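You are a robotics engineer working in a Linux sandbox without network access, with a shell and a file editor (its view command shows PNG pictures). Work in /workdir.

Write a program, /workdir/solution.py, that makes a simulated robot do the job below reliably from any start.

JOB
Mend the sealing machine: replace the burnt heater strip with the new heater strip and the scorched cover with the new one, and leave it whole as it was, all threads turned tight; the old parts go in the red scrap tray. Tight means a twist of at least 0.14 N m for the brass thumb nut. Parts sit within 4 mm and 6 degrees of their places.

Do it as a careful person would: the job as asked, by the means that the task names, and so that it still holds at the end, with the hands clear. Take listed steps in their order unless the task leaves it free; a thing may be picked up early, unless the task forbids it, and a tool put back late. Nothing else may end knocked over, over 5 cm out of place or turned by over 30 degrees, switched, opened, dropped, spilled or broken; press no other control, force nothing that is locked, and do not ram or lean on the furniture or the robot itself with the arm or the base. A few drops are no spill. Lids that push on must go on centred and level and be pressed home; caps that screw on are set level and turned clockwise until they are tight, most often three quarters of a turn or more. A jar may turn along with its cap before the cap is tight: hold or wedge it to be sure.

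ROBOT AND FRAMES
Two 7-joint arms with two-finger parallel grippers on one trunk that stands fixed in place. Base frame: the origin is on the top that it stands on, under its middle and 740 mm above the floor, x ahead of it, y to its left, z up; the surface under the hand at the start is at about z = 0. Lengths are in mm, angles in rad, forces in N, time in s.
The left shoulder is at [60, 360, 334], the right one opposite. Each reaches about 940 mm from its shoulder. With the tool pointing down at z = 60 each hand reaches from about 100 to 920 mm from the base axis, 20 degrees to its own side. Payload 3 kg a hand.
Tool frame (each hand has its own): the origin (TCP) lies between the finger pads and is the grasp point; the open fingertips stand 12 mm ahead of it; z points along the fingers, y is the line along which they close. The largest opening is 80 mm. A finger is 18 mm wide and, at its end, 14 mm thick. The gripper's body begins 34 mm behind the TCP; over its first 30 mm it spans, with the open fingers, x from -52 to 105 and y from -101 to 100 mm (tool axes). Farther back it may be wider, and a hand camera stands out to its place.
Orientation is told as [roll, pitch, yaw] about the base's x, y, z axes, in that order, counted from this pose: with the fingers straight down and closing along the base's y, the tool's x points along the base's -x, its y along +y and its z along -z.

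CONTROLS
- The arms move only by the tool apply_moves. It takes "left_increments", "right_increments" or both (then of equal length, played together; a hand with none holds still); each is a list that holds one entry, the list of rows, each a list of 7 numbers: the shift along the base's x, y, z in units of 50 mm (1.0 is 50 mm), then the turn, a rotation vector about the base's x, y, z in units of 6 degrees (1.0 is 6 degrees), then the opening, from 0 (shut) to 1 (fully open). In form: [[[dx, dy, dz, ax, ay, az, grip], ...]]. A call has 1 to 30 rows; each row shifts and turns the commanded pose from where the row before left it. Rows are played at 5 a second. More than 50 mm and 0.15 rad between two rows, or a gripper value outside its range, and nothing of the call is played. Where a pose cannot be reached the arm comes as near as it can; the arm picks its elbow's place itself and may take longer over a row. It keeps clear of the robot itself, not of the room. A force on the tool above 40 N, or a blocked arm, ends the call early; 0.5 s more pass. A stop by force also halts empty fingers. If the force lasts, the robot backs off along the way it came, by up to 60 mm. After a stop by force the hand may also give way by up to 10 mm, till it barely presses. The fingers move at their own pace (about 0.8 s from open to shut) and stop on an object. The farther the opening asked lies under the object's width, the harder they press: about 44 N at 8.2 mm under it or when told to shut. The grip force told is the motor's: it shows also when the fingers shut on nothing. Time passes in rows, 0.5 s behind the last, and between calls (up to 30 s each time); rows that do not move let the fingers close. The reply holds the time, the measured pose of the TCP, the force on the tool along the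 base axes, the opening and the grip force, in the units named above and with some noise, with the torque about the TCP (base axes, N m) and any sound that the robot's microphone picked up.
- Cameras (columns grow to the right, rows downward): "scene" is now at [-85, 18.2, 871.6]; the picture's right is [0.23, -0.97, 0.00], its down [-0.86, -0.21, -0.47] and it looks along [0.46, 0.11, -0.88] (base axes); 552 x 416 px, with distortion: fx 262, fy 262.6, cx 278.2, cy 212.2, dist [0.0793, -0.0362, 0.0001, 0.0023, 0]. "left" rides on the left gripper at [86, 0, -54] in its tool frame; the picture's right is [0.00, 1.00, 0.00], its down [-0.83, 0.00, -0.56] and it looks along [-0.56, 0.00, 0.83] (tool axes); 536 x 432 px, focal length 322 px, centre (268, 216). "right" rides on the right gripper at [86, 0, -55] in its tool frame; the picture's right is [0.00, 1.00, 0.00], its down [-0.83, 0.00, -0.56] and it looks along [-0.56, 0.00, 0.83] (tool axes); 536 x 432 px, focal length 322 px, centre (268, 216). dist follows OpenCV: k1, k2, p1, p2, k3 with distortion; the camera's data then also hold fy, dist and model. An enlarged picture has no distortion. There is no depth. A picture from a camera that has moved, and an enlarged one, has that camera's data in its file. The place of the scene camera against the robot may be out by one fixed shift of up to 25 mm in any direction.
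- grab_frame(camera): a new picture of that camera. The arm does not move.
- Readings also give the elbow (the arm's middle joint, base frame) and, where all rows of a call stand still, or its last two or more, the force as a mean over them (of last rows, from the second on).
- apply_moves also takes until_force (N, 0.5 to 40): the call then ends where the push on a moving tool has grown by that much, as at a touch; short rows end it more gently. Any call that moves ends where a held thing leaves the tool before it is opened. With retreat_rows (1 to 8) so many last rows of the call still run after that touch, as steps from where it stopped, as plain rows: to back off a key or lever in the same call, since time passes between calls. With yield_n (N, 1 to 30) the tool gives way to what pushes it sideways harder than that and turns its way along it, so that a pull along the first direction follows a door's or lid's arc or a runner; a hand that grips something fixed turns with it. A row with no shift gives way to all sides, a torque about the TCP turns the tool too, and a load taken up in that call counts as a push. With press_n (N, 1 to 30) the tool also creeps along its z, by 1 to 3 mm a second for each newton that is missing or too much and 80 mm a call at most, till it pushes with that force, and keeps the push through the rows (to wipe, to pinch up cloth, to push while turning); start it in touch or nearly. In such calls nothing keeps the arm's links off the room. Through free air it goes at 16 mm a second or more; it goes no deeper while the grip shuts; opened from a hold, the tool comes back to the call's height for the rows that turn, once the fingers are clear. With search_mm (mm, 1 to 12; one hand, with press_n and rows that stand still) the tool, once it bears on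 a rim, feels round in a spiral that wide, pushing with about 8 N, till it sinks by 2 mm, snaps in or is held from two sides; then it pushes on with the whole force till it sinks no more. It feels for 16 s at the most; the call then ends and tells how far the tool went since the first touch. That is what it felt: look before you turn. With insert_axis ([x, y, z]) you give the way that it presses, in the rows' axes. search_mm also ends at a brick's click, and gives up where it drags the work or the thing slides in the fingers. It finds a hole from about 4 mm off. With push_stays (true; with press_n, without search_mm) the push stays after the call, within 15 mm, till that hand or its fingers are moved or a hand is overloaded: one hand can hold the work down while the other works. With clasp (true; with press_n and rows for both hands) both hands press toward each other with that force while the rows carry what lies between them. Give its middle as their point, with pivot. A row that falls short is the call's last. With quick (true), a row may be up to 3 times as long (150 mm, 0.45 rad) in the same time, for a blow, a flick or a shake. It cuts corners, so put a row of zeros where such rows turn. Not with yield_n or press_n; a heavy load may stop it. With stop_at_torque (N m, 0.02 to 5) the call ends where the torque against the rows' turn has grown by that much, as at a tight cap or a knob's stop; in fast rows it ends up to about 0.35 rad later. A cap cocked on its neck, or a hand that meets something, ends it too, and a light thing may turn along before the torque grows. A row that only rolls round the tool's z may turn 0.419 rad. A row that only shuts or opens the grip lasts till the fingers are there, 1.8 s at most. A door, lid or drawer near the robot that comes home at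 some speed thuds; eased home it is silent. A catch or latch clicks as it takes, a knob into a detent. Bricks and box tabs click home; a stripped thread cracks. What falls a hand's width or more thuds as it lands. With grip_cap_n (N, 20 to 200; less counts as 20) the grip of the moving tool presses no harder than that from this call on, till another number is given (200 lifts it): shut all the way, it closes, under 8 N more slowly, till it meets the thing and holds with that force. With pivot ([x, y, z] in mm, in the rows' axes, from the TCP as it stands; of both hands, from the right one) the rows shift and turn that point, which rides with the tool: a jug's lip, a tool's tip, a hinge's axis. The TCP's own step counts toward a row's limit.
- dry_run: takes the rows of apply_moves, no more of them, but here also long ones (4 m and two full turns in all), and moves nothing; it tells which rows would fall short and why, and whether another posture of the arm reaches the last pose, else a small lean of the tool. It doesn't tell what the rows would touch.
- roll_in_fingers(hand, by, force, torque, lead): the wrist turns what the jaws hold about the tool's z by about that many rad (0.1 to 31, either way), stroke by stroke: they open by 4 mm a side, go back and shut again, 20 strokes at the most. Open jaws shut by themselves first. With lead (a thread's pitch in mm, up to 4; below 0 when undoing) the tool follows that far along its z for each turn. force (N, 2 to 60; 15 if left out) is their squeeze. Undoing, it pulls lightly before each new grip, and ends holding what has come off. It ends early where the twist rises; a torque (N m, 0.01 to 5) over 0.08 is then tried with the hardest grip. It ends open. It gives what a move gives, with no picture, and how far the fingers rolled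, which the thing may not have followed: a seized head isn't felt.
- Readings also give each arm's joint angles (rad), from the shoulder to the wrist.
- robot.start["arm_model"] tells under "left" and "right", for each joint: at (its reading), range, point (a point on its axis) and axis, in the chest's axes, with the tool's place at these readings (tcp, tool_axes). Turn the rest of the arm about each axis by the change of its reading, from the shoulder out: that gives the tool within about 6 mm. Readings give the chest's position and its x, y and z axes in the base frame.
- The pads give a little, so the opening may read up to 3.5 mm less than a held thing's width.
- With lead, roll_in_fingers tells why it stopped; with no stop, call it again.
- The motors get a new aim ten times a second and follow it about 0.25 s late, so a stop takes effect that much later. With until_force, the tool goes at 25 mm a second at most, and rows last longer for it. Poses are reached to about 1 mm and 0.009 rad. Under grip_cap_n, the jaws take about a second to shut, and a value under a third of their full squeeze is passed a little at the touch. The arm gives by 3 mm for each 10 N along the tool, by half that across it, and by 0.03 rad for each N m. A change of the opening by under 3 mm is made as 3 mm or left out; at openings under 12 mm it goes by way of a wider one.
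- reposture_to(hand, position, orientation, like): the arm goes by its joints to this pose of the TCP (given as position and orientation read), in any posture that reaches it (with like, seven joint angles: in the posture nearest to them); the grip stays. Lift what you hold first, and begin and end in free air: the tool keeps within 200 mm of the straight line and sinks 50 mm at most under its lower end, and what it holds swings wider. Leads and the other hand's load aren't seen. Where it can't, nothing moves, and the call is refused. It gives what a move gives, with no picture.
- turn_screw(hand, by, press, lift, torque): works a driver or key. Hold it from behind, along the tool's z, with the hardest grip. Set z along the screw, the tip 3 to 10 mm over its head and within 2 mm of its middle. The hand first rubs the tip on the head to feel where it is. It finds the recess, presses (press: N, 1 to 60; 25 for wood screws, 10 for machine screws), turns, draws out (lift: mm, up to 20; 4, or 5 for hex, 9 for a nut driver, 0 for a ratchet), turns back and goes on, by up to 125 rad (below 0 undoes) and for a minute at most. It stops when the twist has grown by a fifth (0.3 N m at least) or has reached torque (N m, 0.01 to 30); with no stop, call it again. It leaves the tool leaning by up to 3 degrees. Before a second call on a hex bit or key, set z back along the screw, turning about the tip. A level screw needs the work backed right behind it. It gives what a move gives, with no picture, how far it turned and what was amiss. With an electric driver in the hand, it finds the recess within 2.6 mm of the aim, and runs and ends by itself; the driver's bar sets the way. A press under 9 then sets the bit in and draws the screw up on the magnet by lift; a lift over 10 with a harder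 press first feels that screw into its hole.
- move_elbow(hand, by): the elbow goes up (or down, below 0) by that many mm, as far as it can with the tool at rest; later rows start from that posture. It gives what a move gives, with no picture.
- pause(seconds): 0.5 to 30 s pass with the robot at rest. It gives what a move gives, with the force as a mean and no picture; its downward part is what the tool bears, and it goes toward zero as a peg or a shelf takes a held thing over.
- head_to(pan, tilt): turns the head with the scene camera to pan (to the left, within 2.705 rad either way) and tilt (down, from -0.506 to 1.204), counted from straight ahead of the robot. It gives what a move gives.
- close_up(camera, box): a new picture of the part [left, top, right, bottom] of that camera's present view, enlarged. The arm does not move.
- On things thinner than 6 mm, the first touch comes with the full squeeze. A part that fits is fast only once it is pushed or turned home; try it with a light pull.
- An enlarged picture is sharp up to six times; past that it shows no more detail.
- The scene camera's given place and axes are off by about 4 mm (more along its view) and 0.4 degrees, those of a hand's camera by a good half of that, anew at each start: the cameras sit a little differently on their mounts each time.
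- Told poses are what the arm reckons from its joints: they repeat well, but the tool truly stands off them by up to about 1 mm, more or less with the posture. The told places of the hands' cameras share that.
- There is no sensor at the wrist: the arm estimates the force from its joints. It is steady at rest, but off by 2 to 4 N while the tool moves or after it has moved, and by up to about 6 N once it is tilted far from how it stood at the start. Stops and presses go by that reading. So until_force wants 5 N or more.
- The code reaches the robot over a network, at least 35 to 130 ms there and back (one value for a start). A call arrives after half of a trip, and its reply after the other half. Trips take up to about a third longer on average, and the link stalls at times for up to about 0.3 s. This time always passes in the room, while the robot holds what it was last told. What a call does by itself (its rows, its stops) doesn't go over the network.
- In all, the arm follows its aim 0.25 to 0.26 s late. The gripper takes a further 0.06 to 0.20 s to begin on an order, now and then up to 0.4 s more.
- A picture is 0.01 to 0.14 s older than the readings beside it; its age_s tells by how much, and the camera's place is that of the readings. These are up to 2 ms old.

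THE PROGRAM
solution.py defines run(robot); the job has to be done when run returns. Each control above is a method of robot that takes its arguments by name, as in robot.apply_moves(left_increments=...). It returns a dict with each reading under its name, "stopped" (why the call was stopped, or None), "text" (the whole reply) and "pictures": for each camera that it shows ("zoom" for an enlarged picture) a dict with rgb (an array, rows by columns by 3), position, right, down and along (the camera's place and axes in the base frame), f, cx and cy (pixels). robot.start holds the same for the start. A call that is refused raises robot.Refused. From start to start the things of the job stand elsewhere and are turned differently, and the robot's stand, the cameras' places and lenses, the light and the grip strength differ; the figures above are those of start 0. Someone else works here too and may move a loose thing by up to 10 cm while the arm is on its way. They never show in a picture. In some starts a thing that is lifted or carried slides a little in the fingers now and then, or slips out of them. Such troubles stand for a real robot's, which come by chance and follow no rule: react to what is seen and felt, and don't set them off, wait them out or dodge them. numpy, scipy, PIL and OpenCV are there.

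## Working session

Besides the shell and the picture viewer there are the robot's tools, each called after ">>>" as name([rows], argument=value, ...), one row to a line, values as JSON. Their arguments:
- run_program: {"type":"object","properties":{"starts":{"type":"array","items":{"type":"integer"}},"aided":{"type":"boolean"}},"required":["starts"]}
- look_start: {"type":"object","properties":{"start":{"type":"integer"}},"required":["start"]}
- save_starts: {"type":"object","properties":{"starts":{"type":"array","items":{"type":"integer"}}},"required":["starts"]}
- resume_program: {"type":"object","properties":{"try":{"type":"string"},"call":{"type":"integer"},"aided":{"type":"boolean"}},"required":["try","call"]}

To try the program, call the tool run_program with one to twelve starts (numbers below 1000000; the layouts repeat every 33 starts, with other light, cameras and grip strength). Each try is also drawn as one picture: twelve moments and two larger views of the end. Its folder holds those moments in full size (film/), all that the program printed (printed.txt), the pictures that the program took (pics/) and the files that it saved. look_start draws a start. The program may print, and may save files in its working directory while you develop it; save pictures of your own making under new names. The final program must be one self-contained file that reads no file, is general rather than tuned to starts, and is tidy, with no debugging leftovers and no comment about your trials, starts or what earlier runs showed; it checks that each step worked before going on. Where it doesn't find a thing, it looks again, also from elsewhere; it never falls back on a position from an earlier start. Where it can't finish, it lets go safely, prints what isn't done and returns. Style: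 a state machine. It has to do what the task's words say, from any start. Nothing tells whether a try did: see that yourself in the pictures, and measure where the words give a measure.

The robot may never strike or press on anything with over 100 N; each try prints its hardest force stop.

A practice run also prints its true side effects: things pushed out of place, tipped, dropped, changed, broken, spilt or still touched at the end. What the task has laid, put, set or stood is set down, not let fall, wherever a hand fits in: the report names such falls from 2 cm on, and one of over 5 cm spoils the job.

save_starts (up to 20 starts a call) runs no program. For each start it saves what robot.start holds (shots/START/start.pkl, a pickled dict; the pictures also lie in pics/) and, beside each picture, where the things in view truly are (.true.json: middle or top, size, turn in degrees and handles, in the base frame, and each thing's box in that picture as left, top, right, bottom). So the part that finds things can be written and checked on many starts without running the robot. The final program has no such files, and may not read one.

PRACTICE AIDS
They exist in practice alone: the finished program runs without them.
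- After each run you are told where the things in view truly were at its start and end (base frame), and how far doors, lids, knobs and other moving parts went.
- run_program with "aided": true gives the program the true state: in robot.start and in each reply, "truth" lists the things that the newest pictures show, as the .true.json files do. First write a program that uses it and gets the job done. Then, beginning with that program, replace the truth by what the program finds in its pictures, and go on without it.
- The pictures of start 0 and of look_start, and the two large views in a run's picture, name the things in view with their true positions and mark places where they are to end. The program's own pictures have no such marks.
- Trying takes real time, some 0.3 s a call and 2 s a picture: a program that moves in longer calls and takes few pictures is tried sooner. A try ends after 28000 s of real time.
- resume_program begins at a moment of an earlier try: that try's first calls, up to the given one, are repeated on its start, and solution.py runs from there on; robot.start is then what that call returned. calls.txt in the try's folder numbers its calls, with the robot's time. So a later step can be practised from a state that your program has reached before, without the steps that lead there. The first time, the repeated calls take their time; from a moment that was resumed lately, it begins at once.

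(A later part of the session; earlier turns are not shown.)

```bash
cd /workdir/runs; for s in 0 1 2 3 4 6 7 8 10 13 24 31; do echo -n "$s: "; sed -n '/STATE new_strip_on/,/STATE left_nut_on/p' 029_start$s/log.txt | awk '/< hover/{printf "%s %s %s | ", $7,$9,$12} /< route/{printf "%s ", $5} /fit new strip/{ if ($5!=p) printf "t%s ", $NF; p=$5 } /< close_on/{printf "GRIP "} /lower_onto/{printf "low%s ", $5}'; echo; done; grep -n "^469\|^ *469" 029_start4/calls.txt | cut -c1-500; ls 029_start4 | head -30 | tr '\n' ' '
```

```text
0: z320 (-35.0 7.5 -30.0 | t0 t0 t0 GRIP t0 z227 t10 low-0.15 t0 z420 
1: z320 (-35.0 7.5 -30.0 | t0 t0 t0 GRIP t0 z226 t0 low-0.26 t0 z420 
2: z320 (-35.0 7.5 -30.0 | t0 t0 t0 GRIP t0 z226 t8 low-0.46 t0 z420 
3: z320 (-35.0 7.5 -30.0 | t0 t0 t0 GRIP t0 z227 t0 low0.05 t0 z420 
4: z320 (-35.0 7.5 -30.0 | t0 t0 t0 GRIP t0 z226 t0 low0.41 t0 z420 
6: z320 (-35.0 7.5 -30.0 | t0 t0 t0 GRIP t0 z226 t0 low-0.04 t0 z420 
7: z320 (-35.0 7.5 -30.0 | t0 t0 t0 GRIP t0 z226 t17 t2 low5.76 z145 t17 low-3.46 t0 z420 
8: z320 (-35.0 7.5 -30.0 | t0 t0 t0 GRIP t0 z224 t0 low0.52 t0 z420 
10: z320 (-35.0 7.5 -30.0 | t0 t0 t0 GRIP t0 z226 t14 t1 low2.24 t0 z420 
13: z320 (-35.0 7.5 -30.0 | t0 t0 t0 GRIP t0 z175 t0 low0.62 t0 z420 
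24: z320 (-35.0 7.5 -30.0 | t0 t0 t0 GRIP t0 z226 t0 low0.66 t0 z420 
31: z320 (-35.0 7.5 -30.0 | t0 t0 t0 GRIP t0 z152 t13 low-0.69 t0 z420 
469:469 941.7 s apply_moves
calls.txt film film.png fits.pkl log.txt pics printed.txt solution.py state_find_leaflet_6.pkl state_find_sealer_0.pkl state_find_spares_196.pkl state_find_tray_10.pkl state_frame_home_459.pkl state_frame_off_16.pkl state_frame_on_429.pkl state_hands_clear_475.pkl state_inspect_469.pkl state_left_nut_off_113.pkl state_left_nut_on_238.pkl state_left_nut_tight_287.pkl state_new_cover_on_394.pkl state_new_strip_on_204.pkl state_old_cover_out_38.pkl state_old_strip_out_170.pkl state_right_nut_off_63.pkl state_right_nut_on_321.pkl state_right_nut_tight_369.pkl v001.png v002.png v003.png 
```

View /workdir/pics/m.png

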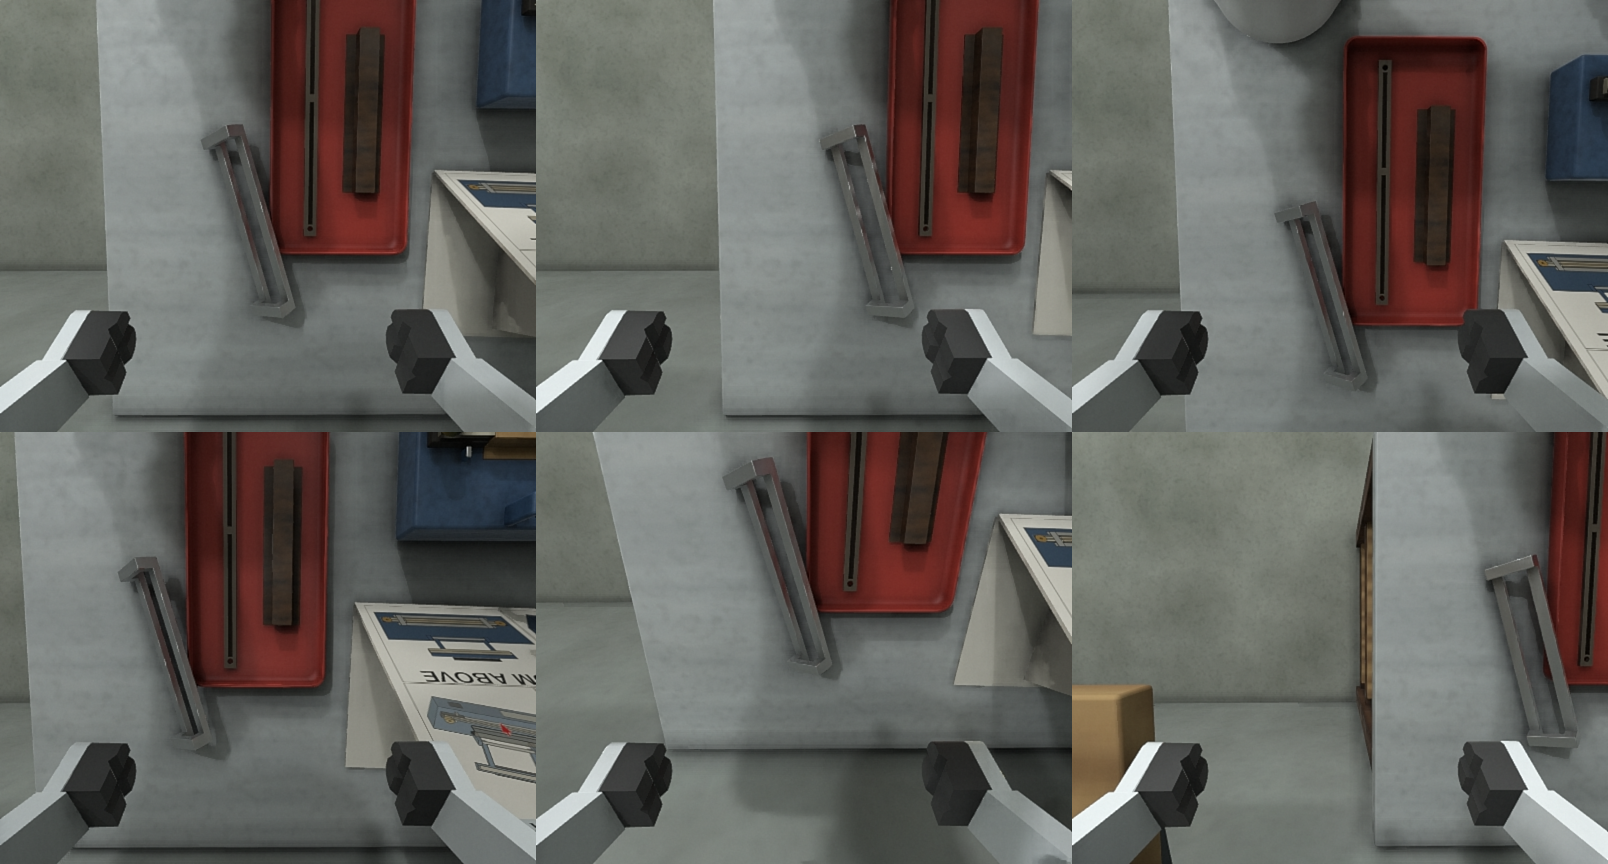

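>>> run_program(starts=[11,12,14,15,16,17,19,21,22,25,26,27], aided=true)

```text
start 11: the program ran to its end; ended at 236 s after 127 calls; force stops 0; side effects: old cover was dropped, not set down; picture: runs/030_start11/film.png
truly, at the start (base frame, mm): bar sealer middle [287.0, 121.0, 44.0], turned -90.0 degrees; new heater strip middle [279.0, 439.0, 21.0], turned -8.0 degrees; new cover middle [288.0, 501.0, 15.0], turned -8.0 degrees; clip frame middle [262.0, 121.0, 66.0], turned -90.0 degrees; brass thumb nut middle [261.0, 249.0, 74.0], turned -90.0 degrees; brass thumb nut middle [262.0, -7.0, 74.0], turned -90.0 degrees; burnt heater strip middle [262.0, 121.0, 65.0], turned -90.0 degrees; scorched cover middle [262.0, 121.0, 61.0], turned -90.0 degrees; red scrap tray top [294.0, -156.0, 6.0], turned -85.0 degrees; sealer leaflet middle [538.0, 159.0, 133.0], turned -91.0 degrees; bar sealer arm middle [384.0, 121.0, 122.0], turned to 135.0 degrees (shut 0.0, open 135.0); spares tray middle [284.0, 475.0, 9.0], turned -98.0 degrees
truly, at the end (base frame, mm): bar sealer middle [287.0, 121.0, 44.0], turned -90.0 degrees; new heater strip middle [279.0, 439.0, 21.0], turned -8.0 degrees; new cover middle [288.0, 501.0, 15.0], turned -8.0 degrees; clip frame middle [460.0, -314.0, 12.0], turned 180.0 degrees; brass thumb nut middle [261.0, 249.0, 74.0], turned -90.0 degrees; brass thumb nut middle [262.0, -7.0, 74.0], turned -90.0 degrees; burnt heater strip middle [262.0, 121.0, 65.0], turned -90.0 degrees; scorched cover middle [171.0, 49.0, 9.0], turned -93.0 degrees; red scrap tray top [294.0, -156.0, 6.0], turned -85.0 degrees; bar sealer arm middle [384.0, 121.0, 122.0], turned to 135.0 degrees (shut 0.0, open 135.0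); sealer leaflet middle [538.0, 159.0, 133.0], turned -91.0 degrees; red scrap tray middle [294.0, -156.0, 12.0], turned -85.0 degrees; spares tray middle [284.0, 475.0, 9.0], turned -98.0 degrees
truly, parts that move: bar sealer arm turns from 0 (shut) to 135 (open) degrees: 135 at the start, 135 to 135 on the way, 135 at the end
frame_off: the clip frame has left the fingers.
old_cover_out: the scorched cover has left the fingers.
old_cover_out: the scorched cover is not seen where it was left.
old_cover_out: the right hand cannot get at the scorched cover.
old_cover_out: the right hand cannot get at the scorched cover.
old_cover_out: the right hand cannot get at the scorched cover.
old_cover_out: the right hand cannot get at the scorched cover.
Not done: old cover out, right nut off, left nut off, old strip out, find spares, new strip on, left nut on, left nut tight, right nut on, right nut tight, new cover on, frame on, frame home, inspect, hands clear
t 236.3

start 12: the program ran to its end; ended at 569 s after 224 calls; force stops 0; side effects: none; picture: runs/030_start12/film.png
truly, at the start (base frame, mm): bar sealer middle [270.0, 158.0, 44.0], turned -90.0 degrees; new heater strip middle [307.0, 433.0, 21.0], turned 5.0 degrees; new cover middle [301.0, 495.0, 15.0], turned 5.0 degrees; clip frame middle [245.0, 158.0, 66.0], turned -90.0 degrees; brass thumb nut middle [245.0, 286.0, 74.0], turned -90.0 degrees; brass thumb nut middle [245.0, 30.0, 74.0], turned -90.0 degrees; burnt heater strip middle [245.0, 158.0, 65.0], turned -90.0 degrees; scorched cover middle [245.0, 158.0, 61.0], turned -90.0 degrees; red scrap tray top [273.0, -139.0, 6.0], turned -77.0 degrees; sealer leaflet middle [558.0, 150.0, 133.0], turned -89.0 degrees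; bar sealer arm middle [367.0, 158.0, 122.0], turned to 135.0 degrees (shut 0.0, open 135.0); spares tray middle [303.0, 469.0, 9.0], turned -85.0 degrees
truly, at the end (base frame, mm): bar sealer middle [270.0, 158.0, 44.0], turned -90.0 degrees; new heater strip middle [307.0, 433.0, 21.0], turned 5.0 degrees; new cover middle [301.0, 495.0, 15.0], turned 5.0 degrees; clip frame middle [460.0, -285.0, 12.0], turned 180.0 degrees; brass thumb nut middle [285.0, 74.0, 59.0], turned -31.0 degrees; brass thumb nut middle [301.0, 29.0, 59.0], turned -156.0 degrees; burnt heater strip middle [280.0, -104.0, 26.0], turned -136.0 degrees; scorched cover middle [267.0, -113.0, 15.0], turned -167.0 degrees; red scrap tray top [273.0, -139.0, 6.0], turned -77.0 degrees; bar sealer arm middle [367.0, 158.0, 122.0], turned to 135.0 degrees (shut 0.0, open 135.0); sealer leaflet middle [558.0, 150.0, 133.0], turned -89.0 degrees; red scrap tray middle [273.0, -139.0, 12.0], turned -77.0 degrees
truly, parts that move: bar sealer arm turns from 0 (shut) to 135 (open) degrees: 135 at the start, 135 to 135 on the way, 135 at the end
old_strip_out: the burnt strip has left the fingers.
old_strip_out: the right hand cannot get at the burnt strip.
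old_strip_out: the right hand cannot get at the burnt strip.
old_strip_out: the right hand cannot get at the burnt strip.
old_strip_out: the right hand cannot get at the burnt strip.
old_strip_out: the right hand cannot get at the burnt strip.
Not done: old strip out, find spares, new strip on, left nut on, left nut tight, right nut on, right nut tight, new cover on, frame on, frame home, inspect, hands clear
t 568.8

start 14: the program ran to its end; ended at 456 s after 222 calls; force stops 0; side effects: none; picture: runs/030_start14/film.png
truly, at the start (base frame, mm): bar sealer middle [274.0, 140.0, 44.0], turned -91.0 degrees; new heater strip middle [326.0, 426.0, 21.0], turned 0.0 degrees; new cover middle [268.0, 482.0, 15.0], turned -176.0 degrees; clip frame middle [249.0, 140.0, 66.0], turned -91.0 degrees; brass thumb nut middle [251.0, 268.0, 74.0], turned -91.0 degrees; brass thumb nut middle [247.0, 12.0, 74.0], turned -91.0 degrees; burnt heater strip middle [249.0, 140.0, 65.0], turned -91.0 degrees; scorched cover middle [249.0, 140.0, 61.0], turned -91.0 degrees; red scrap tray top [248.0, -145.0, 6.0], turned -102.0 degrees; sealer leaflet middle [547.0, 156.0, 133.0], turned -93.0 degrees; bar sealer arm middle [371.0, 138.0, 122.0], turned to 135.0 degrees (shut 0.0, open 135.0); spares tray middle [326.0, 462.0, 9.0], turned -90.0 degrees
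truly, at the end (base frame, mm): bar sealer middle [274.0, 140.0, 44.0], turned -91.0 degrees; new heater strip middle [292.0, 297.0, 3.0], turned -1.0 degrees; new cover middle [268.0, 482.0, 15.0], turned -176.0 degrees; clip frame middle [459.0, -345.0, 12.0], turned 180.0 degrees; brass thumb nut middle [288.0, 55.0, 59.0], turned -69.0 degrees; brass thumb nut middle [303.0, 11.0, 59.0], turned 21.0 degrees; burnt heater strip middle [242.0, -175.0, 9.0], turned 168.0 degrees; scorched cover middle [254.0, -119.0, 15.0], turned 168.0 degrees; red scrap tray top [248.0, -145.0, 6.0], turned -102.0 degrees; bar sealer arm middle [371.0, 138.0, 122.0], turned to 135.0 degrees (shut 0.0, open 135.0); spares tray middle [326.0, 462.0, 9.0], turned -90.0 degrees; red scrap tray middle [248.0, -145.0, 12.0], turned -102.0 degrees; sealer leaflet middle [547.0, 156.0, 133.0], turned -93.0 degrees
truly, parts that move: bar sealer arm turns from 0 (shut) to 135 (open) degrees: 135 at the start, 135 to 135 on the way, 135 at the end
new_strip_on: the new strip has left the fingers.
new_strip_on: the left hand cannot get at the new strip.
new_strip_on: the left hand cannot get at the new strip.
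new_strip_on: the left hand cannot get at the new strip.
new_strip_on: the left hand cannot get at the new strip.
new_strip_on: the left hand cannot get at the new strip.
Not done: new strip on, left nut on, left nut tight, right nut on, right nut tight, new cover on, frame on, frame home, inspect, hands clear
t 455.9

start 15: the program ran to its end; ended at 176 s after 94 calls; force stops 0; side effects: old cover was dropped, not set down; picture: runs/030_start15/film.png
truly, at the start (base frame, mm): bar sealer middle [280.0, 153.0, 44.0], turned -92.0 degrees; new heater strip middle [314.0, 451.0, 21.0], turned -4.0 degrees; new cover middle [319.0, 513.0, 15.0], turned -4.0 degrees; clip frame middle [255.0, 154.0, 66.0], turned -92.0 degrees; brass thumb nut middle [258.0, 282.0, 74.0], turned -92.0 degrees; brass thumb nut middle [251.0, 26.0, 74.0], turned -92.0 degrees; burnt heater strip middle [255.0, 154.0, 65.0], turned -92.0 degrees; scorched cover middle [255.0, 154.0, 61.0], turned -92.0 degrees; red scrap tray top [254.0, -141.0, 6.0], turned -94.0 degrees; sealer leaflet middle [543.0, 157.0, 133.0], turned -87.0 degrees; bar sealer arm middle [377.0, 150.0, 122.0], turned to 135.0 degrees (shut 0.0, open 135.0); spares tray middle [317.0, 487.0, 9.0], turned -94.0 degrees
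truly, at the end (base frame, mm): bar sealer middle [280.0, 153.0, 44.0], turned -92.0 degrees; new heater strip middle [314.0, 451.0, 21.0], turned -4.0 degrees; new cover middle [319.0, 513.0, 15.0], turned -4.0 degrees; clip frame middle [460.0, -314.0, 12.0], turned 180.0 degrees; brass thumb nut middle [258.0, 282.0, 74.0], turned -92.0 degrees; brass thumb nut middle [251.0, 26.0, 74.0], turned -92.0 degrees; burnt heater strip middle [255.0, 154.0, 65.0], turned -92.0 degrees; scorched cover middle [182.0, 106.0, 9.0], turned -103.0 degrees; red scrap tray top [254.0, -141.0, 6.0], turned -94.0 degrees; bar sealer arm middle [377.0, 150.0, 122.0], turned to 135.0 degrees (shut 0.0, open 135.0); red scrap tray middle [254.0, -141.0, 12.0], turned -94.0 degrees; sealer leaflet middle [543.0, 157.0, 133.0], turned -87.0 degrees
truly, parts that move: bar sealer arm turns from 0 (shut) to 135 (open) degrees: 135 at the start, 135 to 135 on the way, 135 at the end
frame_off: the clip frame has left the fingers.
old_cover_out: the scorched cover has left the fingers.
old_cover_out: the right hand cannot get at the scorched cover.
old_cover_out: the right hand cannot get at the scorched cover.
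old_cover_out: the right hand cannot get at the scorched cover.
old_cover_out: the right hand cannot get at the scorched cover.
old_cover_out: the right hand cannot get at the scorched cover.
Not done: old cover out, right nut off, left nut off, old strip out, find spares, new strip on, left nut on, left nut tight, right nut on, right nut tight, new cover on, frame on, frame home, inspect, hands clear
t 175.9

start 16: the program ran to its end; ended at 688 s after 272 calls; force stops 0; side effects: none; picture: runs/030_start16/film.png
truly, at the start (base frame, mm): bar sealer middle [273.0, 151.0, 44.0], turned -90.0 degrees; new heater strip middle [348.0, 444.0, 21.0], turned 7.0 degrees; new cover middle [340.0, 506.0, 15.0], turned 7.0 degrees; clip frame middle [248.0, 151.0, 66.0], turned -90.0 degrees; brass thumb nut middle [248.0, 279.0, 74.0], turned -90.0 degrees; brass thumb nut middle [248.0, 23.0, 74.0], turned -90.0 degrees; burnt heater strip middle [248.0, 151.0, 65.0], turned -90.0 degrees; scorched cover middle [248.0, 151.0, 61.0], turned -90.0 degrees; red scrap tray top [257.0, -137.0, 6.0], turned -105.0 degrees; sealer leaflet middle [545.0, 156.0, 133.0], turned -90.0 degrees; bar sealer arm middle [370.0, 151.0, 122.0], turned to 135.0 degrees (shut 0.0, open 135.0); spares tray middle [343.0, 480.0, 9.0], turned -83.0 degrees; red scrap tray middle [257.0, -137.0, 12.0], turned -105.0 degrees
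truly, at the end (base frame, mm): bar sealer middle [273.0, 151.0, 44.0], turned -90.0 degrees; new heater strip middle [348.0, 444.0, 21.0], turned 7.0 degrees; new cover middle [340.0, 506.0, 15.0], turned 7.0 degrees; clip frame middle [460.0, -346.0, 12.0], turned -180.0 degrees; brass thumb nut middle [287.0, 65.0, 59.0], turned -178.0 degrees; brass thumb nut middle [305.0, 21.0, 59.0], turned -103.0 degrees; burnt heater strip middle [254.0, -144.0, 21.0], turned -174.0 degrees; scorched cover middle [265.0, -113.0, 15.0], turned 165.0 degrees; red scrap tray top [257.0, -137.0, 6.0], turned -105.0 degrees; bar sealer arm middle [370.0, 151.0, 122.0], turned to 135.0 degrees (shut 0.0, open 135.0); sealer leaflet middle [545.0, 156.0, 133.0], turned -90.0 degrees; red scrap tray middle [257.0, -137.0, 12.0], turned -105.0 degrees
truly, parts that move: bar sealer arm turns from 0 (shut) to 135 (open) degrees: 135 at the start, 135 to 135 on the way, 135 at the end
left_nut_off: the hand was stopped while turning the left nut.
left_nut_off: the hand was stopped while turning the left nut.
old_strip_out: the burnt strip has left the fingers.
retrieve: the burnt strip is nowhere to be seen.
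 **k)
             ~^^^^^^^^^^^^^^^
  File "solution.py", line 987, in seek
    raise Setback(f"the {part.name} is nowhere to be seen")
<run_path>.Setback: the burnt strip is nowhere to be seen

During handling of the above exception, another exception occurred:

Traceback (most recent call last):
  File "solution.py", line 1662, in run
    try: job.work()
         ~~~~~~~~^^
  File "solution.py", line 1553, in work
    self.state = getattr(self, self.state)()
                 ~~~~~~~~~~~~~~~~~~~~~~~~~^^
  File "solution.py", line 1688, in _r
    if _G['fails'] > 1: raise SystemError('gave up seeking')
                        ^^^^^^^^^^^^^^^^^^^^^^^^^^^^^^^^^^^^
SystemError: gave up seeking

t 687.7

start 17: the program ran to its end; ended at 476 s after 223 calls; force stops 0; side effects: none; picture: runs/030_start17/film.png
truly, at the start (base frame, mm): bar sealer middle [283.0, 143.0, 44.0], turned -91.0 degrees; new heater strip middle [356.0, 440.0, 21.0], turned -8.0 degrees; new cover middle [365.0, 501.0, 15.0], turned -8.0 degrees; clip frame middle [258.0, 143.0, 66.0], turned -91.0 degrees; brass thumb nut middle [260.0, 271.0, 74.0], turned -91.0 degrees; brass thumb nut middle [255.0, 15.0, 74.0], turned -91.0 degrees; burnt heater strip middle [258.0, 143.0, 65.0], turned -91.0 degrees; scorched cover middle [258.0, 143.0, 61.0], turned -91.0 degrees; red scrap tray top [216.0, -147.0, 6.0], turned -76.0 degrees; sealer leaflet middle [576.0, 157.0, 133.0], turned -89.0 degrees; bar sealer arm middle [380.0, 140.0, 122.0], turned to 135.0 degrees (shut 0.0, open 135.0); spares tray middle [361.0, 476.0, 9.0], turned -98.0 degrees
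truly, at the end (base frame, mm): bar sealer middle [282.0, 143.0, 44.0], turned -91.0 degrees; new heater strip middle [202.0, 142.0, 3.0], turned -90.0 degrees; new cover middle [365.0, 501.0, 15.0], turned -8.0 degrees; clip frame middle [460.0, -284.0, 12.0], turned -180.0 degrees; brass thumb nut middle [294.0, 58.0, 59.0], turned -24.0 degrees; brass thumb nut middle [309.0, 12.0, 59.0], turned 168.0 degrees; burnt heater strip middle [224.0, -179.0, 9.0], turned -166.0 degrees; scorched cover middle [209.0, -123.0, 15.0], turned -166.0 degrees; red scrap tray top [216.0, -147.0, 6.0], turned -76.0 degrees; bar sealer arm middle [379.0, 140.0, 122.0], turned to 135.0 degrees (shut 0.0, open 135.0); red scrap tray middle [216.0, -147.0, 12.0], turned -76.0 degrees
truly, parts that move: bar sealer arm turns from 0 (shut) to 135 (open) degrees: 135 at the start, 135 to 135 on the way, 135 at the end
new_strip_on: the new strip has left the fingers.
new_strip_on: the left hand cannot get at the new strip.
new_strip_on: the left hand cannot get at the new strip.
new_strip_on: the left hand cannot get at the new strip.
new_strip_on: the left hand cannot get at the new strip.
new_strip_on: the left hand cannot get at the new strip.
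Not done: new strip on, left nut on, left nut tight, right nut on, right nut tight, new cover on, frame on, frame home, inspect, hands clear
t 475.9

start 19: the program ran to its end; ended at 474 s after 224 calls; force stops 0; side effects: none; picture: runs/030_start19/film.png
truly, at the start (base frame, mm): bar sealer middle [270.0, 158.0, 44.0], turned -90.0 degrees; new heater strip middle [283.0, 470.0, 21.0], turned 4.0 degrees; new cover middle [320.0, 519.0, 15.0], turned -172.0 degrees; clip frame middle [245.0, 158.0, 66.0], turned -90.0 degrees; brass thumb nut middle [245.0, 286.0, 74.0], turned -90.0 degrees; brass thumb nut middle [245.0, 30.0, 74.0], turned -90.0 degrees; burnt heater strip middle [245.0, 158.0, 65.0], turned -90.0 degrees; scorched cover middle [245.0, 158.0, 61.0], turned -90.0 degrees; red scrap tray top [284.0, -161.0, 6.0], turned -92.0 degrees; sealer leaflet middle [560.0, 158.0, 133.0], turned -90.0 degrees; bar sealer arm middle [367.0, 158.0, 122.0], turned to 135.0 degrees (shut 0.0, open 135.0); spares tray middle [280.0, 506.0, 9.0], turned -86.0 degrees; red scrap tray middle [284.0, -161.0, 12.0], turned -92.0 degrees
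truly, at the end (base frame, mm): bar sealer middle [270.0, 158.0, 44.0], turned -90.0 degrees; new heater strip middle [283.0, 470.0, 21.0], turned 4.0 degrees; new cover middle [320.0, 519.0, 15.0], turned -172.0 degrees; clip frame middle [460.0, -330.0, 12.0], turned 180.0 degrees; brass thumb nut middle [285.0, 74.0, 59.0], turned 22.0 degrees; brass thumb nut middle [302.0, 28.0, 59.0], turned -157.0 degrees; burnt heater strip middle [153.0, 104.0, 3.0], turned -104.0 degrees; scorched cover middle [287.0, -134.0, 15.0], turned 178.0 degrees; red scrap tray top [284.0, -161.0, 6.0], turned -92.0 degrees; bar sealer arm middle [367.0, 158.0, 122.0], turned to 135.0 degrees (shut 0.0, open 135.0); red scrap tray middle [284.0, -161.0, 12.0], turned -92.0 degrees; sealer leaflet middle [560.0, 158.0, 133.0], turned -90.0 degrees
truly, parts that move: bar sealer arm turns from 0 (shut) to 135 (open) degrees: 135 at the start, 135 to 135 on the way, 135 at the end
left_nut_off: the left nut has left the fingers.
old_strip_out: the burnt strip has left the fingers.
old_strip_out: the right hand cannot get at the burnt strip.
old_strip_out: the right hand cannot get at the burnt strip.
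old_strip_out: the right hand cannot get at the burnt strip.
old_strip_out: the right hand cannot get at the burnt strip.
old_strip_out: the right hand cannot get at the burnt strip.
Not done: old strip out, find spares, new strip on, left nut on, left nut tight, right nut on, right nut tight, new cover on, frame on, frame home, inspect, hands clear
t 474.3

start 21: the program ran to its end; ended at 420 s after 278 calls; force stops 2, the hardest at 45 N; side effects: old cover was dropped, not set down; picture: runs/030_start21/film.png
truly, at the start (base frame, mm): bar sealer middle [279.0, 145.0, 44.0], turned -91.0 degrees; new heater strip middle [353.0, 468.0, 21.0], turned 13.0 degrees; new cover middle [303.0, 516.0, 15.0], turned -169.0 degrees; clip frame middle [254.0, 146.0, 66.0], turned -91.0 degrees; brass thumb nut middle [258.0, 274.0, 74.0], turned -91.0 degrees; brass thumb nut middle [251.0, 18.0, 74.0], turned -91.0 degrees; burnt heater strip middle [254.0, 146.0, 65.0], turned -91.0 degrees; scorched cover middle [254.0, 146.0, 61.0], turned -91.0 degrees; red scrap tray top [240.0, -163.0, 6.0], turned -74.0 degrees; bar sealer arm middle [376.0, 143.0, 122.0], turned to 135.0 degrees (shut 0.0, open 135.0); sealer leaflet middle [539.0, 160.0, 133.0], turned -88.0 degrees; spares tray middle [345.0, 504.0, 9.0], turned -77.0 degrees
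truly, at the end (base frame, mm): bar sealer middle [282.0, 145.0, 44.0], turned -90.0 degrees; new heater strip middle [353.0, 468.0, 21.0], turned 13.0 degrees; new cover middle [303.0, 516.0, 15.0], turned -169.0 degrees; clip frame middle [458.0, -300.0, 12.0], turned 180.0 degrees; brass thumb nut middle [258.0, 273.0, 74.0], turned -90.0 degrees; brass thumb nut middle [255.0, 17.0, 74.0], turned -90.0 degrees; burnt heater strip middle [257.0, 145.0, 65.0], turned -90.0 degrees; scorched cover middle [214.0, -32.0, 9.0], turned -176.0 degrees; red scrap tray top [240.0, -163.0, 6.0], turned -74.0 degrees; red scrap tray middle [240.0, -163.0, 12.0], turned -74.0 degrees; bar sealer arm middle [379.0, 144.0, 122.0], turned to 135.0 degrees (shut 0.0, open 135.0); sealer leaflet middle [539.0, 160.0, 133.0], turned -88.0 degrees
truly, parts that move: bar sealer arm turns from 0 (shut) to 135 (open) degrees: 135 at the start, 135 to 135 on the way, 135 at the end
frame_off: the clip frame has left the fingers.
old_cover_out: the scorched cover has left the fingers.
old_cover_out: the scorched cover is not seen where it was left.
old_cover_out: the fingers do not get hold of the scorched cover.
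old_cover_out: the right hand was stopped on its way.
old_cover_out: the fingers do not get hold of the scorched cover.
old_cover_out: the fingers do not get hold of the scorched cover.
Not done: old cover out, right nut off, left nut off, old strip out, find spares, new strip on, left nut on, left nut tight, right nut on, right nut tight, new cover on, frame on, frame home, inspect, hands clear
t 420.3

start 22: the program ran to its end; ended at 477 s after 222 calls; force stops 0; side effects: none; picture: runs/030_start22/film.png
truly, at the start (base frame, mm): bar sealer middle [287.0, 156.0, 44.0], turned -91.0 degrees; new heater strip middle [306.0, 438.0, 21.0], turned -7.0 degrees; new cover middle [313.0, 499.0, 15.0], turned -7.0 degrees; clip frame middle [262.0, 157.0, 66.0], turned -91.0 degrees; brass thumb nut middle [263.0, 285.0, 74.0], turned -91.0 degrees; brass thumb nut middle [261.0, 29.0, 74.0], turned -91.0 degrees; burnt heater strip middle [262.0, 157.0, 65.0], turned -91.0 degrees; scorched cover middle [262.0, 157.0, 61.0], turned -91.0 degrees; red scrap tray top [256.0, -141.0, 6.0], turned -108.0 degrees; sealer leaflet middle [560.0, 158.0, 133.0], turned -90.0 degrees; bar sealer arm middle [384.0, 156.0, 122.0], turned to 135.0 degrees (shut 0.0, open 135.0); spares tray middle [310.0, 474.0, 9.0], turned -97.0 degrees
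truly, at the end (base frame, mm): bar sealer middle [287.0, 156.0, 44.0], turned -91.0 degrees; new heater strip middle [204.0, 157.0, 3.0], turned -92.0 degrees; new cover middle [313.0, 499.0, 15.0], turned -7.0 degrees; clip frame middle [460.0, -360.0, 12.0], turned 180.0 degrees; brass thumb nut middle [302.0, 71.0, 59.0], turned -68.0 degrees; brass thumb nut middle [316.0, 27.0, 59.0], turned 39.0 degrees; burnt heater strip middle [247.0, -170.0, 9.0], turned 162.0 degrees; scorched cover middle [265.0, -115.0, 15.0], turned 162.0 degrees; red scrap tray top [256.0, -141.0, 6.0], turned -108.0 degrees; bar sealer arm middle [384.0, 155.0, 122.0], turned to 135.0 degrees (shut 0.0, open 135.0); red scrap tray middle [256.0, -141.0, 12.0], turned -108.0 degrees; sealer leaflet middle [560.0, 158.0, 133.0], turned -90.0 degrees
truly, parts that move: bar sealer arm turns from 0 (shut) to 135 (open) degrees: 135 at the start, 135 to 135 on the way, 135 at the end
new_strip_on: the new strip has left the fingers.
new_strip_on: the left hand cannot get at the new strip.
new_strip_on: the left hand cannot get at the new strip.
new_strip_on: the left hand cannot get at the new strip.
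new_strip_on: the left hand cannot get at the new strip.
new_strip_on: the left hand cannot get at the new strip.
Not done: new strip on, left nut on, left nut tight, right nut on, right nut tight, new cover on, frame on, frame home, inspect, hands clear
t 477.0

start 25: the program ran to its end; ended at 548 s after 257 calls; force stops 0; side effects: none; picture: runs/030_start25/film.png
truly, at the start (base frame, mm): bar sealer middle [289.0, 113.0, 44.0], turned -93.0 degrees; new heater strip middle [293.0, 455.0, 21.0], turned -13.0 degrees; new cover middle [307.0, 515.0, 15.0], turned -13.0 degrees; clip frame middle [264.0, 114.0, 66.0], turned -93.0 degrees; brass thumb nut middle [270.0, 242.0, 74.0], turned -93.0 degrees; brass thumb nut middle [258.0, -14.0, 74.0], turned -93.0 degrees; burnt heater strip middle [264.0, 114.0, 65.0], turned -93.0 degrees; scorched cover middle [264.0, 114.0, 61.0], turned -93.0 degrees; red scrap tray top [255.0, -164.0, 6.0], turned -94.0 degrees; bar sealer arm middle [386.0, 108.0, 122.0], turned to 135.0 degrees (shut 0.0, open 135.0); sealer leaflet middle [526.0, 156.0, 133.0], turned -94.0 degrees; spares tray middle [301.0, 490.0, 9.0], turned -103.0 degrees; red scrap tray middle [255.0, -164.0, 12.0], turned -94.0 degrees
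truly, at the end (base frame, mm): bar sealer middle [289.0, 113.0, 44.0], turned -93.0 degrees; new heater strip middle [184.0, 115.0, 3.0], turned -86.0 degrees; new cover middle [307.0, 515.0, 15.0], turned -13.0 degrees; clip frame middle [460.0, -345.0, 12.0], turned 180.0 degrees; brass thumb nut middle [300.0, 28.0, 59.0], turned -114.0 degrees; brass thumb nut middle [313.0, -18.0, 59.0], turned -161.0 degrees; burnt heater strip middle [261.0, -194.0, 9.0], turned 176.0 degrees; scorched cover middle [316.0, -142.0, 15.0], turned 176.0 degrees; red scrap tray top [258.0, -164.0, 6.0], turned -94.0 degrees; bar sealer arm middle [386.0, 108.0, 122.0], turned to 135.0 degrees (shut 0.0, open 135.0); red scrap tray middle [258.0, -164.0, 12.0], turned -94.0 degrees; sealer leaflet middle [526.0, 156.0, 133.0], turned -94.0 degrees
truly, parts that move: bar sealer arm turns from 0 (shut) to 135 (open) degrees: 135 at the start, 135 to 135 on the way, 135 at the end
old_strip_out: the burnt strip has left the fingers.
new_strip_on: the new strip has left the fingers.
new_strip_on: the left hand cannot get at the new strip.
new_strip_on: the left hand cannot get at the new strip.
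new_strip_on: the left hand cannot get at the new strip.
new_strip_on: the left hand cannot get at the new strip.
new_strip_on: the left hand cannot get at the new strip.
Not done: new strip on, left nut on, left nut tight, right nut on, right nut tight, new cover on, frame on, frame home, inspect, hands clear
t 548.2

start 26: the program ran to its end; ended at 457 s after 218 calls; force stops 0; side effects: none; picture: runs/030_start26/film.png
truly, at the start (base frame, mm): bar sealer middle [286.0, 122.0, 44.0], turned -91.0 degrees; new heater strip middle [290.0, 450.0, 21.0], turned -10.0 degrees; new cover middle [301.0, 511.0, 15.0], turned -10.0 degrees; clip frame middle [261.0, 122.0, 66.0], turned -91.0 degrees; brass thumb nut middle [263.0, 250.0, 74.0], turned -91.0 degrees; brass thumb nut middle [258.0, -6.0, 74.0], turned -91.0 degrees; burnt heater strip middle [261.0, 122.0, 65.0], turned -91.0 degrees; scorched cover middle [261.0, 122.0, 61.0], turned -91.0 degrees; red scrap tray top [238.0, -159.0, 6.0], turned -90.0 degrees; sealer leaflet middle [560.0, 158.0, 133.0], turned -90.0 degrees; bar sealer arm middle [383.0, 120.0, 122.0], turned to 135.0 degrees (shut 0.0, open 135.0); spares tray middle [296.0, 485.0, 9.0], turned -100.0 degrees
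truly, at the end (base frame, mm): bar sealer middle [286.0, 122.0, 44.0], turned -91.0 degrees; new heater strip middle [307.0, 315.0, 7.0], turned -39.0 degrees; new cover middle [301.0, 511.0, 15.0], turned -10.0 degrees; clip frame middle [461.0, -329.0, 12.0], turned -180.0 degrees; brass thumb nut middle [299.0, 37.0, 59.0], turned -26.0 degrees; brass thumb nut middle [314.0, -9.0, 59.0], turned 65.0 degrees; burnt heater strip middle [239.0, -190.0, 9.0], turned 180.0 degrees; scorched cover middle [239.0, -132.0, 15.0], turned 180.0 degrees; red scrap tray top [238.0, -159.0, 6.0], turned -90.0 degrees; bar sealer arm middle [383.0, 120.0, 122.0], turned to 135.0 degrees (shut 0.0, open 135.0); spares tray middle [296.0, 485.0, 9.0], turned -100.0 degrees; red scrap tray middle [238.0, -159.0, 12.0], turned -90.0 degrees; sealer leaflet middle [560.0, 158.0, 133.0], turned -90.0 degrees
truly, parts that move: bar sealer arm turns from 0 (shut) to 135 (open) degrees: 135 at the start, 135 to 135 on the way, 135 at the end
new_strip_on: the new strip has left the fingers.
new_strip_on: the left hand cannot get at the new strip.
new_strip_on: the left hand cannot get at the new strip.
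new_strip_on: the left hand cannot get at the new strip.
new_strip_on: the left hand cannot get at the new strip.
new_strip_on: the left hand cannot get at the new strip.
Not done: new strip on, left nut on, left nut tight, right nut on, right nut tight, new cover on, frame on, frame home, inspect, hands clear
t 456.9

start 27: the program did not end by itself; ended at 358 s after 175 calls; force stops 0; side effects: none; picture: runs/030_start27/film.png
truly, at the start (base frame, mm): bar sealer middle [283.0, 139.0, 44.0], turned -92.0 degrees; new heater strip middle [337.0, 457.0, 21.0], turned -5.0 degrees; new cover middle [343.0, 518.0, 15.0], turned -5.0 degrees; clip frame middle [258.0, 139.0, 66.0], turned -92.0 degrees; brass thumb nut middle [262.0, 267.0, 74.0], turned -92.0 degrees; brass thumb nut middle [254.0, 11.0, 74.0], turned -92.0 degrees; burnt heater strip middle [258.0, 139.0, 65.0], turned -92.0 degrees; scorched cover middle [258.0, 139.0, 61.0], turned -92.0 degrees; red scrap tray top [297.0, -166.0, 6.0], turned -93.0 degrees; bar sealer arm middle [380.0, 136.0, 122.0], turned to 135.0 degrees (shut 0.0, open 135.0); sealer leaflet middle [560.0, 158.0, 133.0], turned -90.0 degrees; spares tray middle [340.0, 493.0, 9.0], turned -95.0 degrees; red scrap tray middle [297.0, -166.0, 12.0], turned -93.0 degrees
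truly, at the end (base frame, mm): bar sealer middle [283.0, 138.0, 44.0], turned -92.0 degrees; new heater strip middle [337.0, 457.0, 21.0], turned -5.0 degrees; new cover middle [343.0, 518.0, 15.0], turned -5.0 degrees; clip frame middle [460.0, -345.0, 12.0], turned -180.0 degrees; brass thumb nut middle [296.0, 54.0, 59.0], turned -148.0 degrees; brass thumb nut middle [310.0, 8.0, 59.0], turned -114.0 degrees; burnt heater strip middle [268.0, 134.0, 64.0], turned -92.0 degrees; scorched cover middle [302.0, -143.0, 15.0], turned 177.0 degrees; red scrap tray top [297.0, -166.0, 6.0], turned -93.0 degrees; bar sealer arm middle [380.0, 136.0, 122.0], turned to 135.0 degrees (shut 0.0, open 135.0); red scrap tray middle [297.0, -166.0, 12.0], turned -93.0 degrees; sealer leaflet middle [560.0, 158.0, 133.0], turned -90.0 degrees
truly, parts that move: bar sealer arm turns from 0 (shut) to 135 (open) degrees: 135 at the start, 135 to 135 on the way, 135 at the end
old_strip_out: the burnt strip has left the fingers.
```

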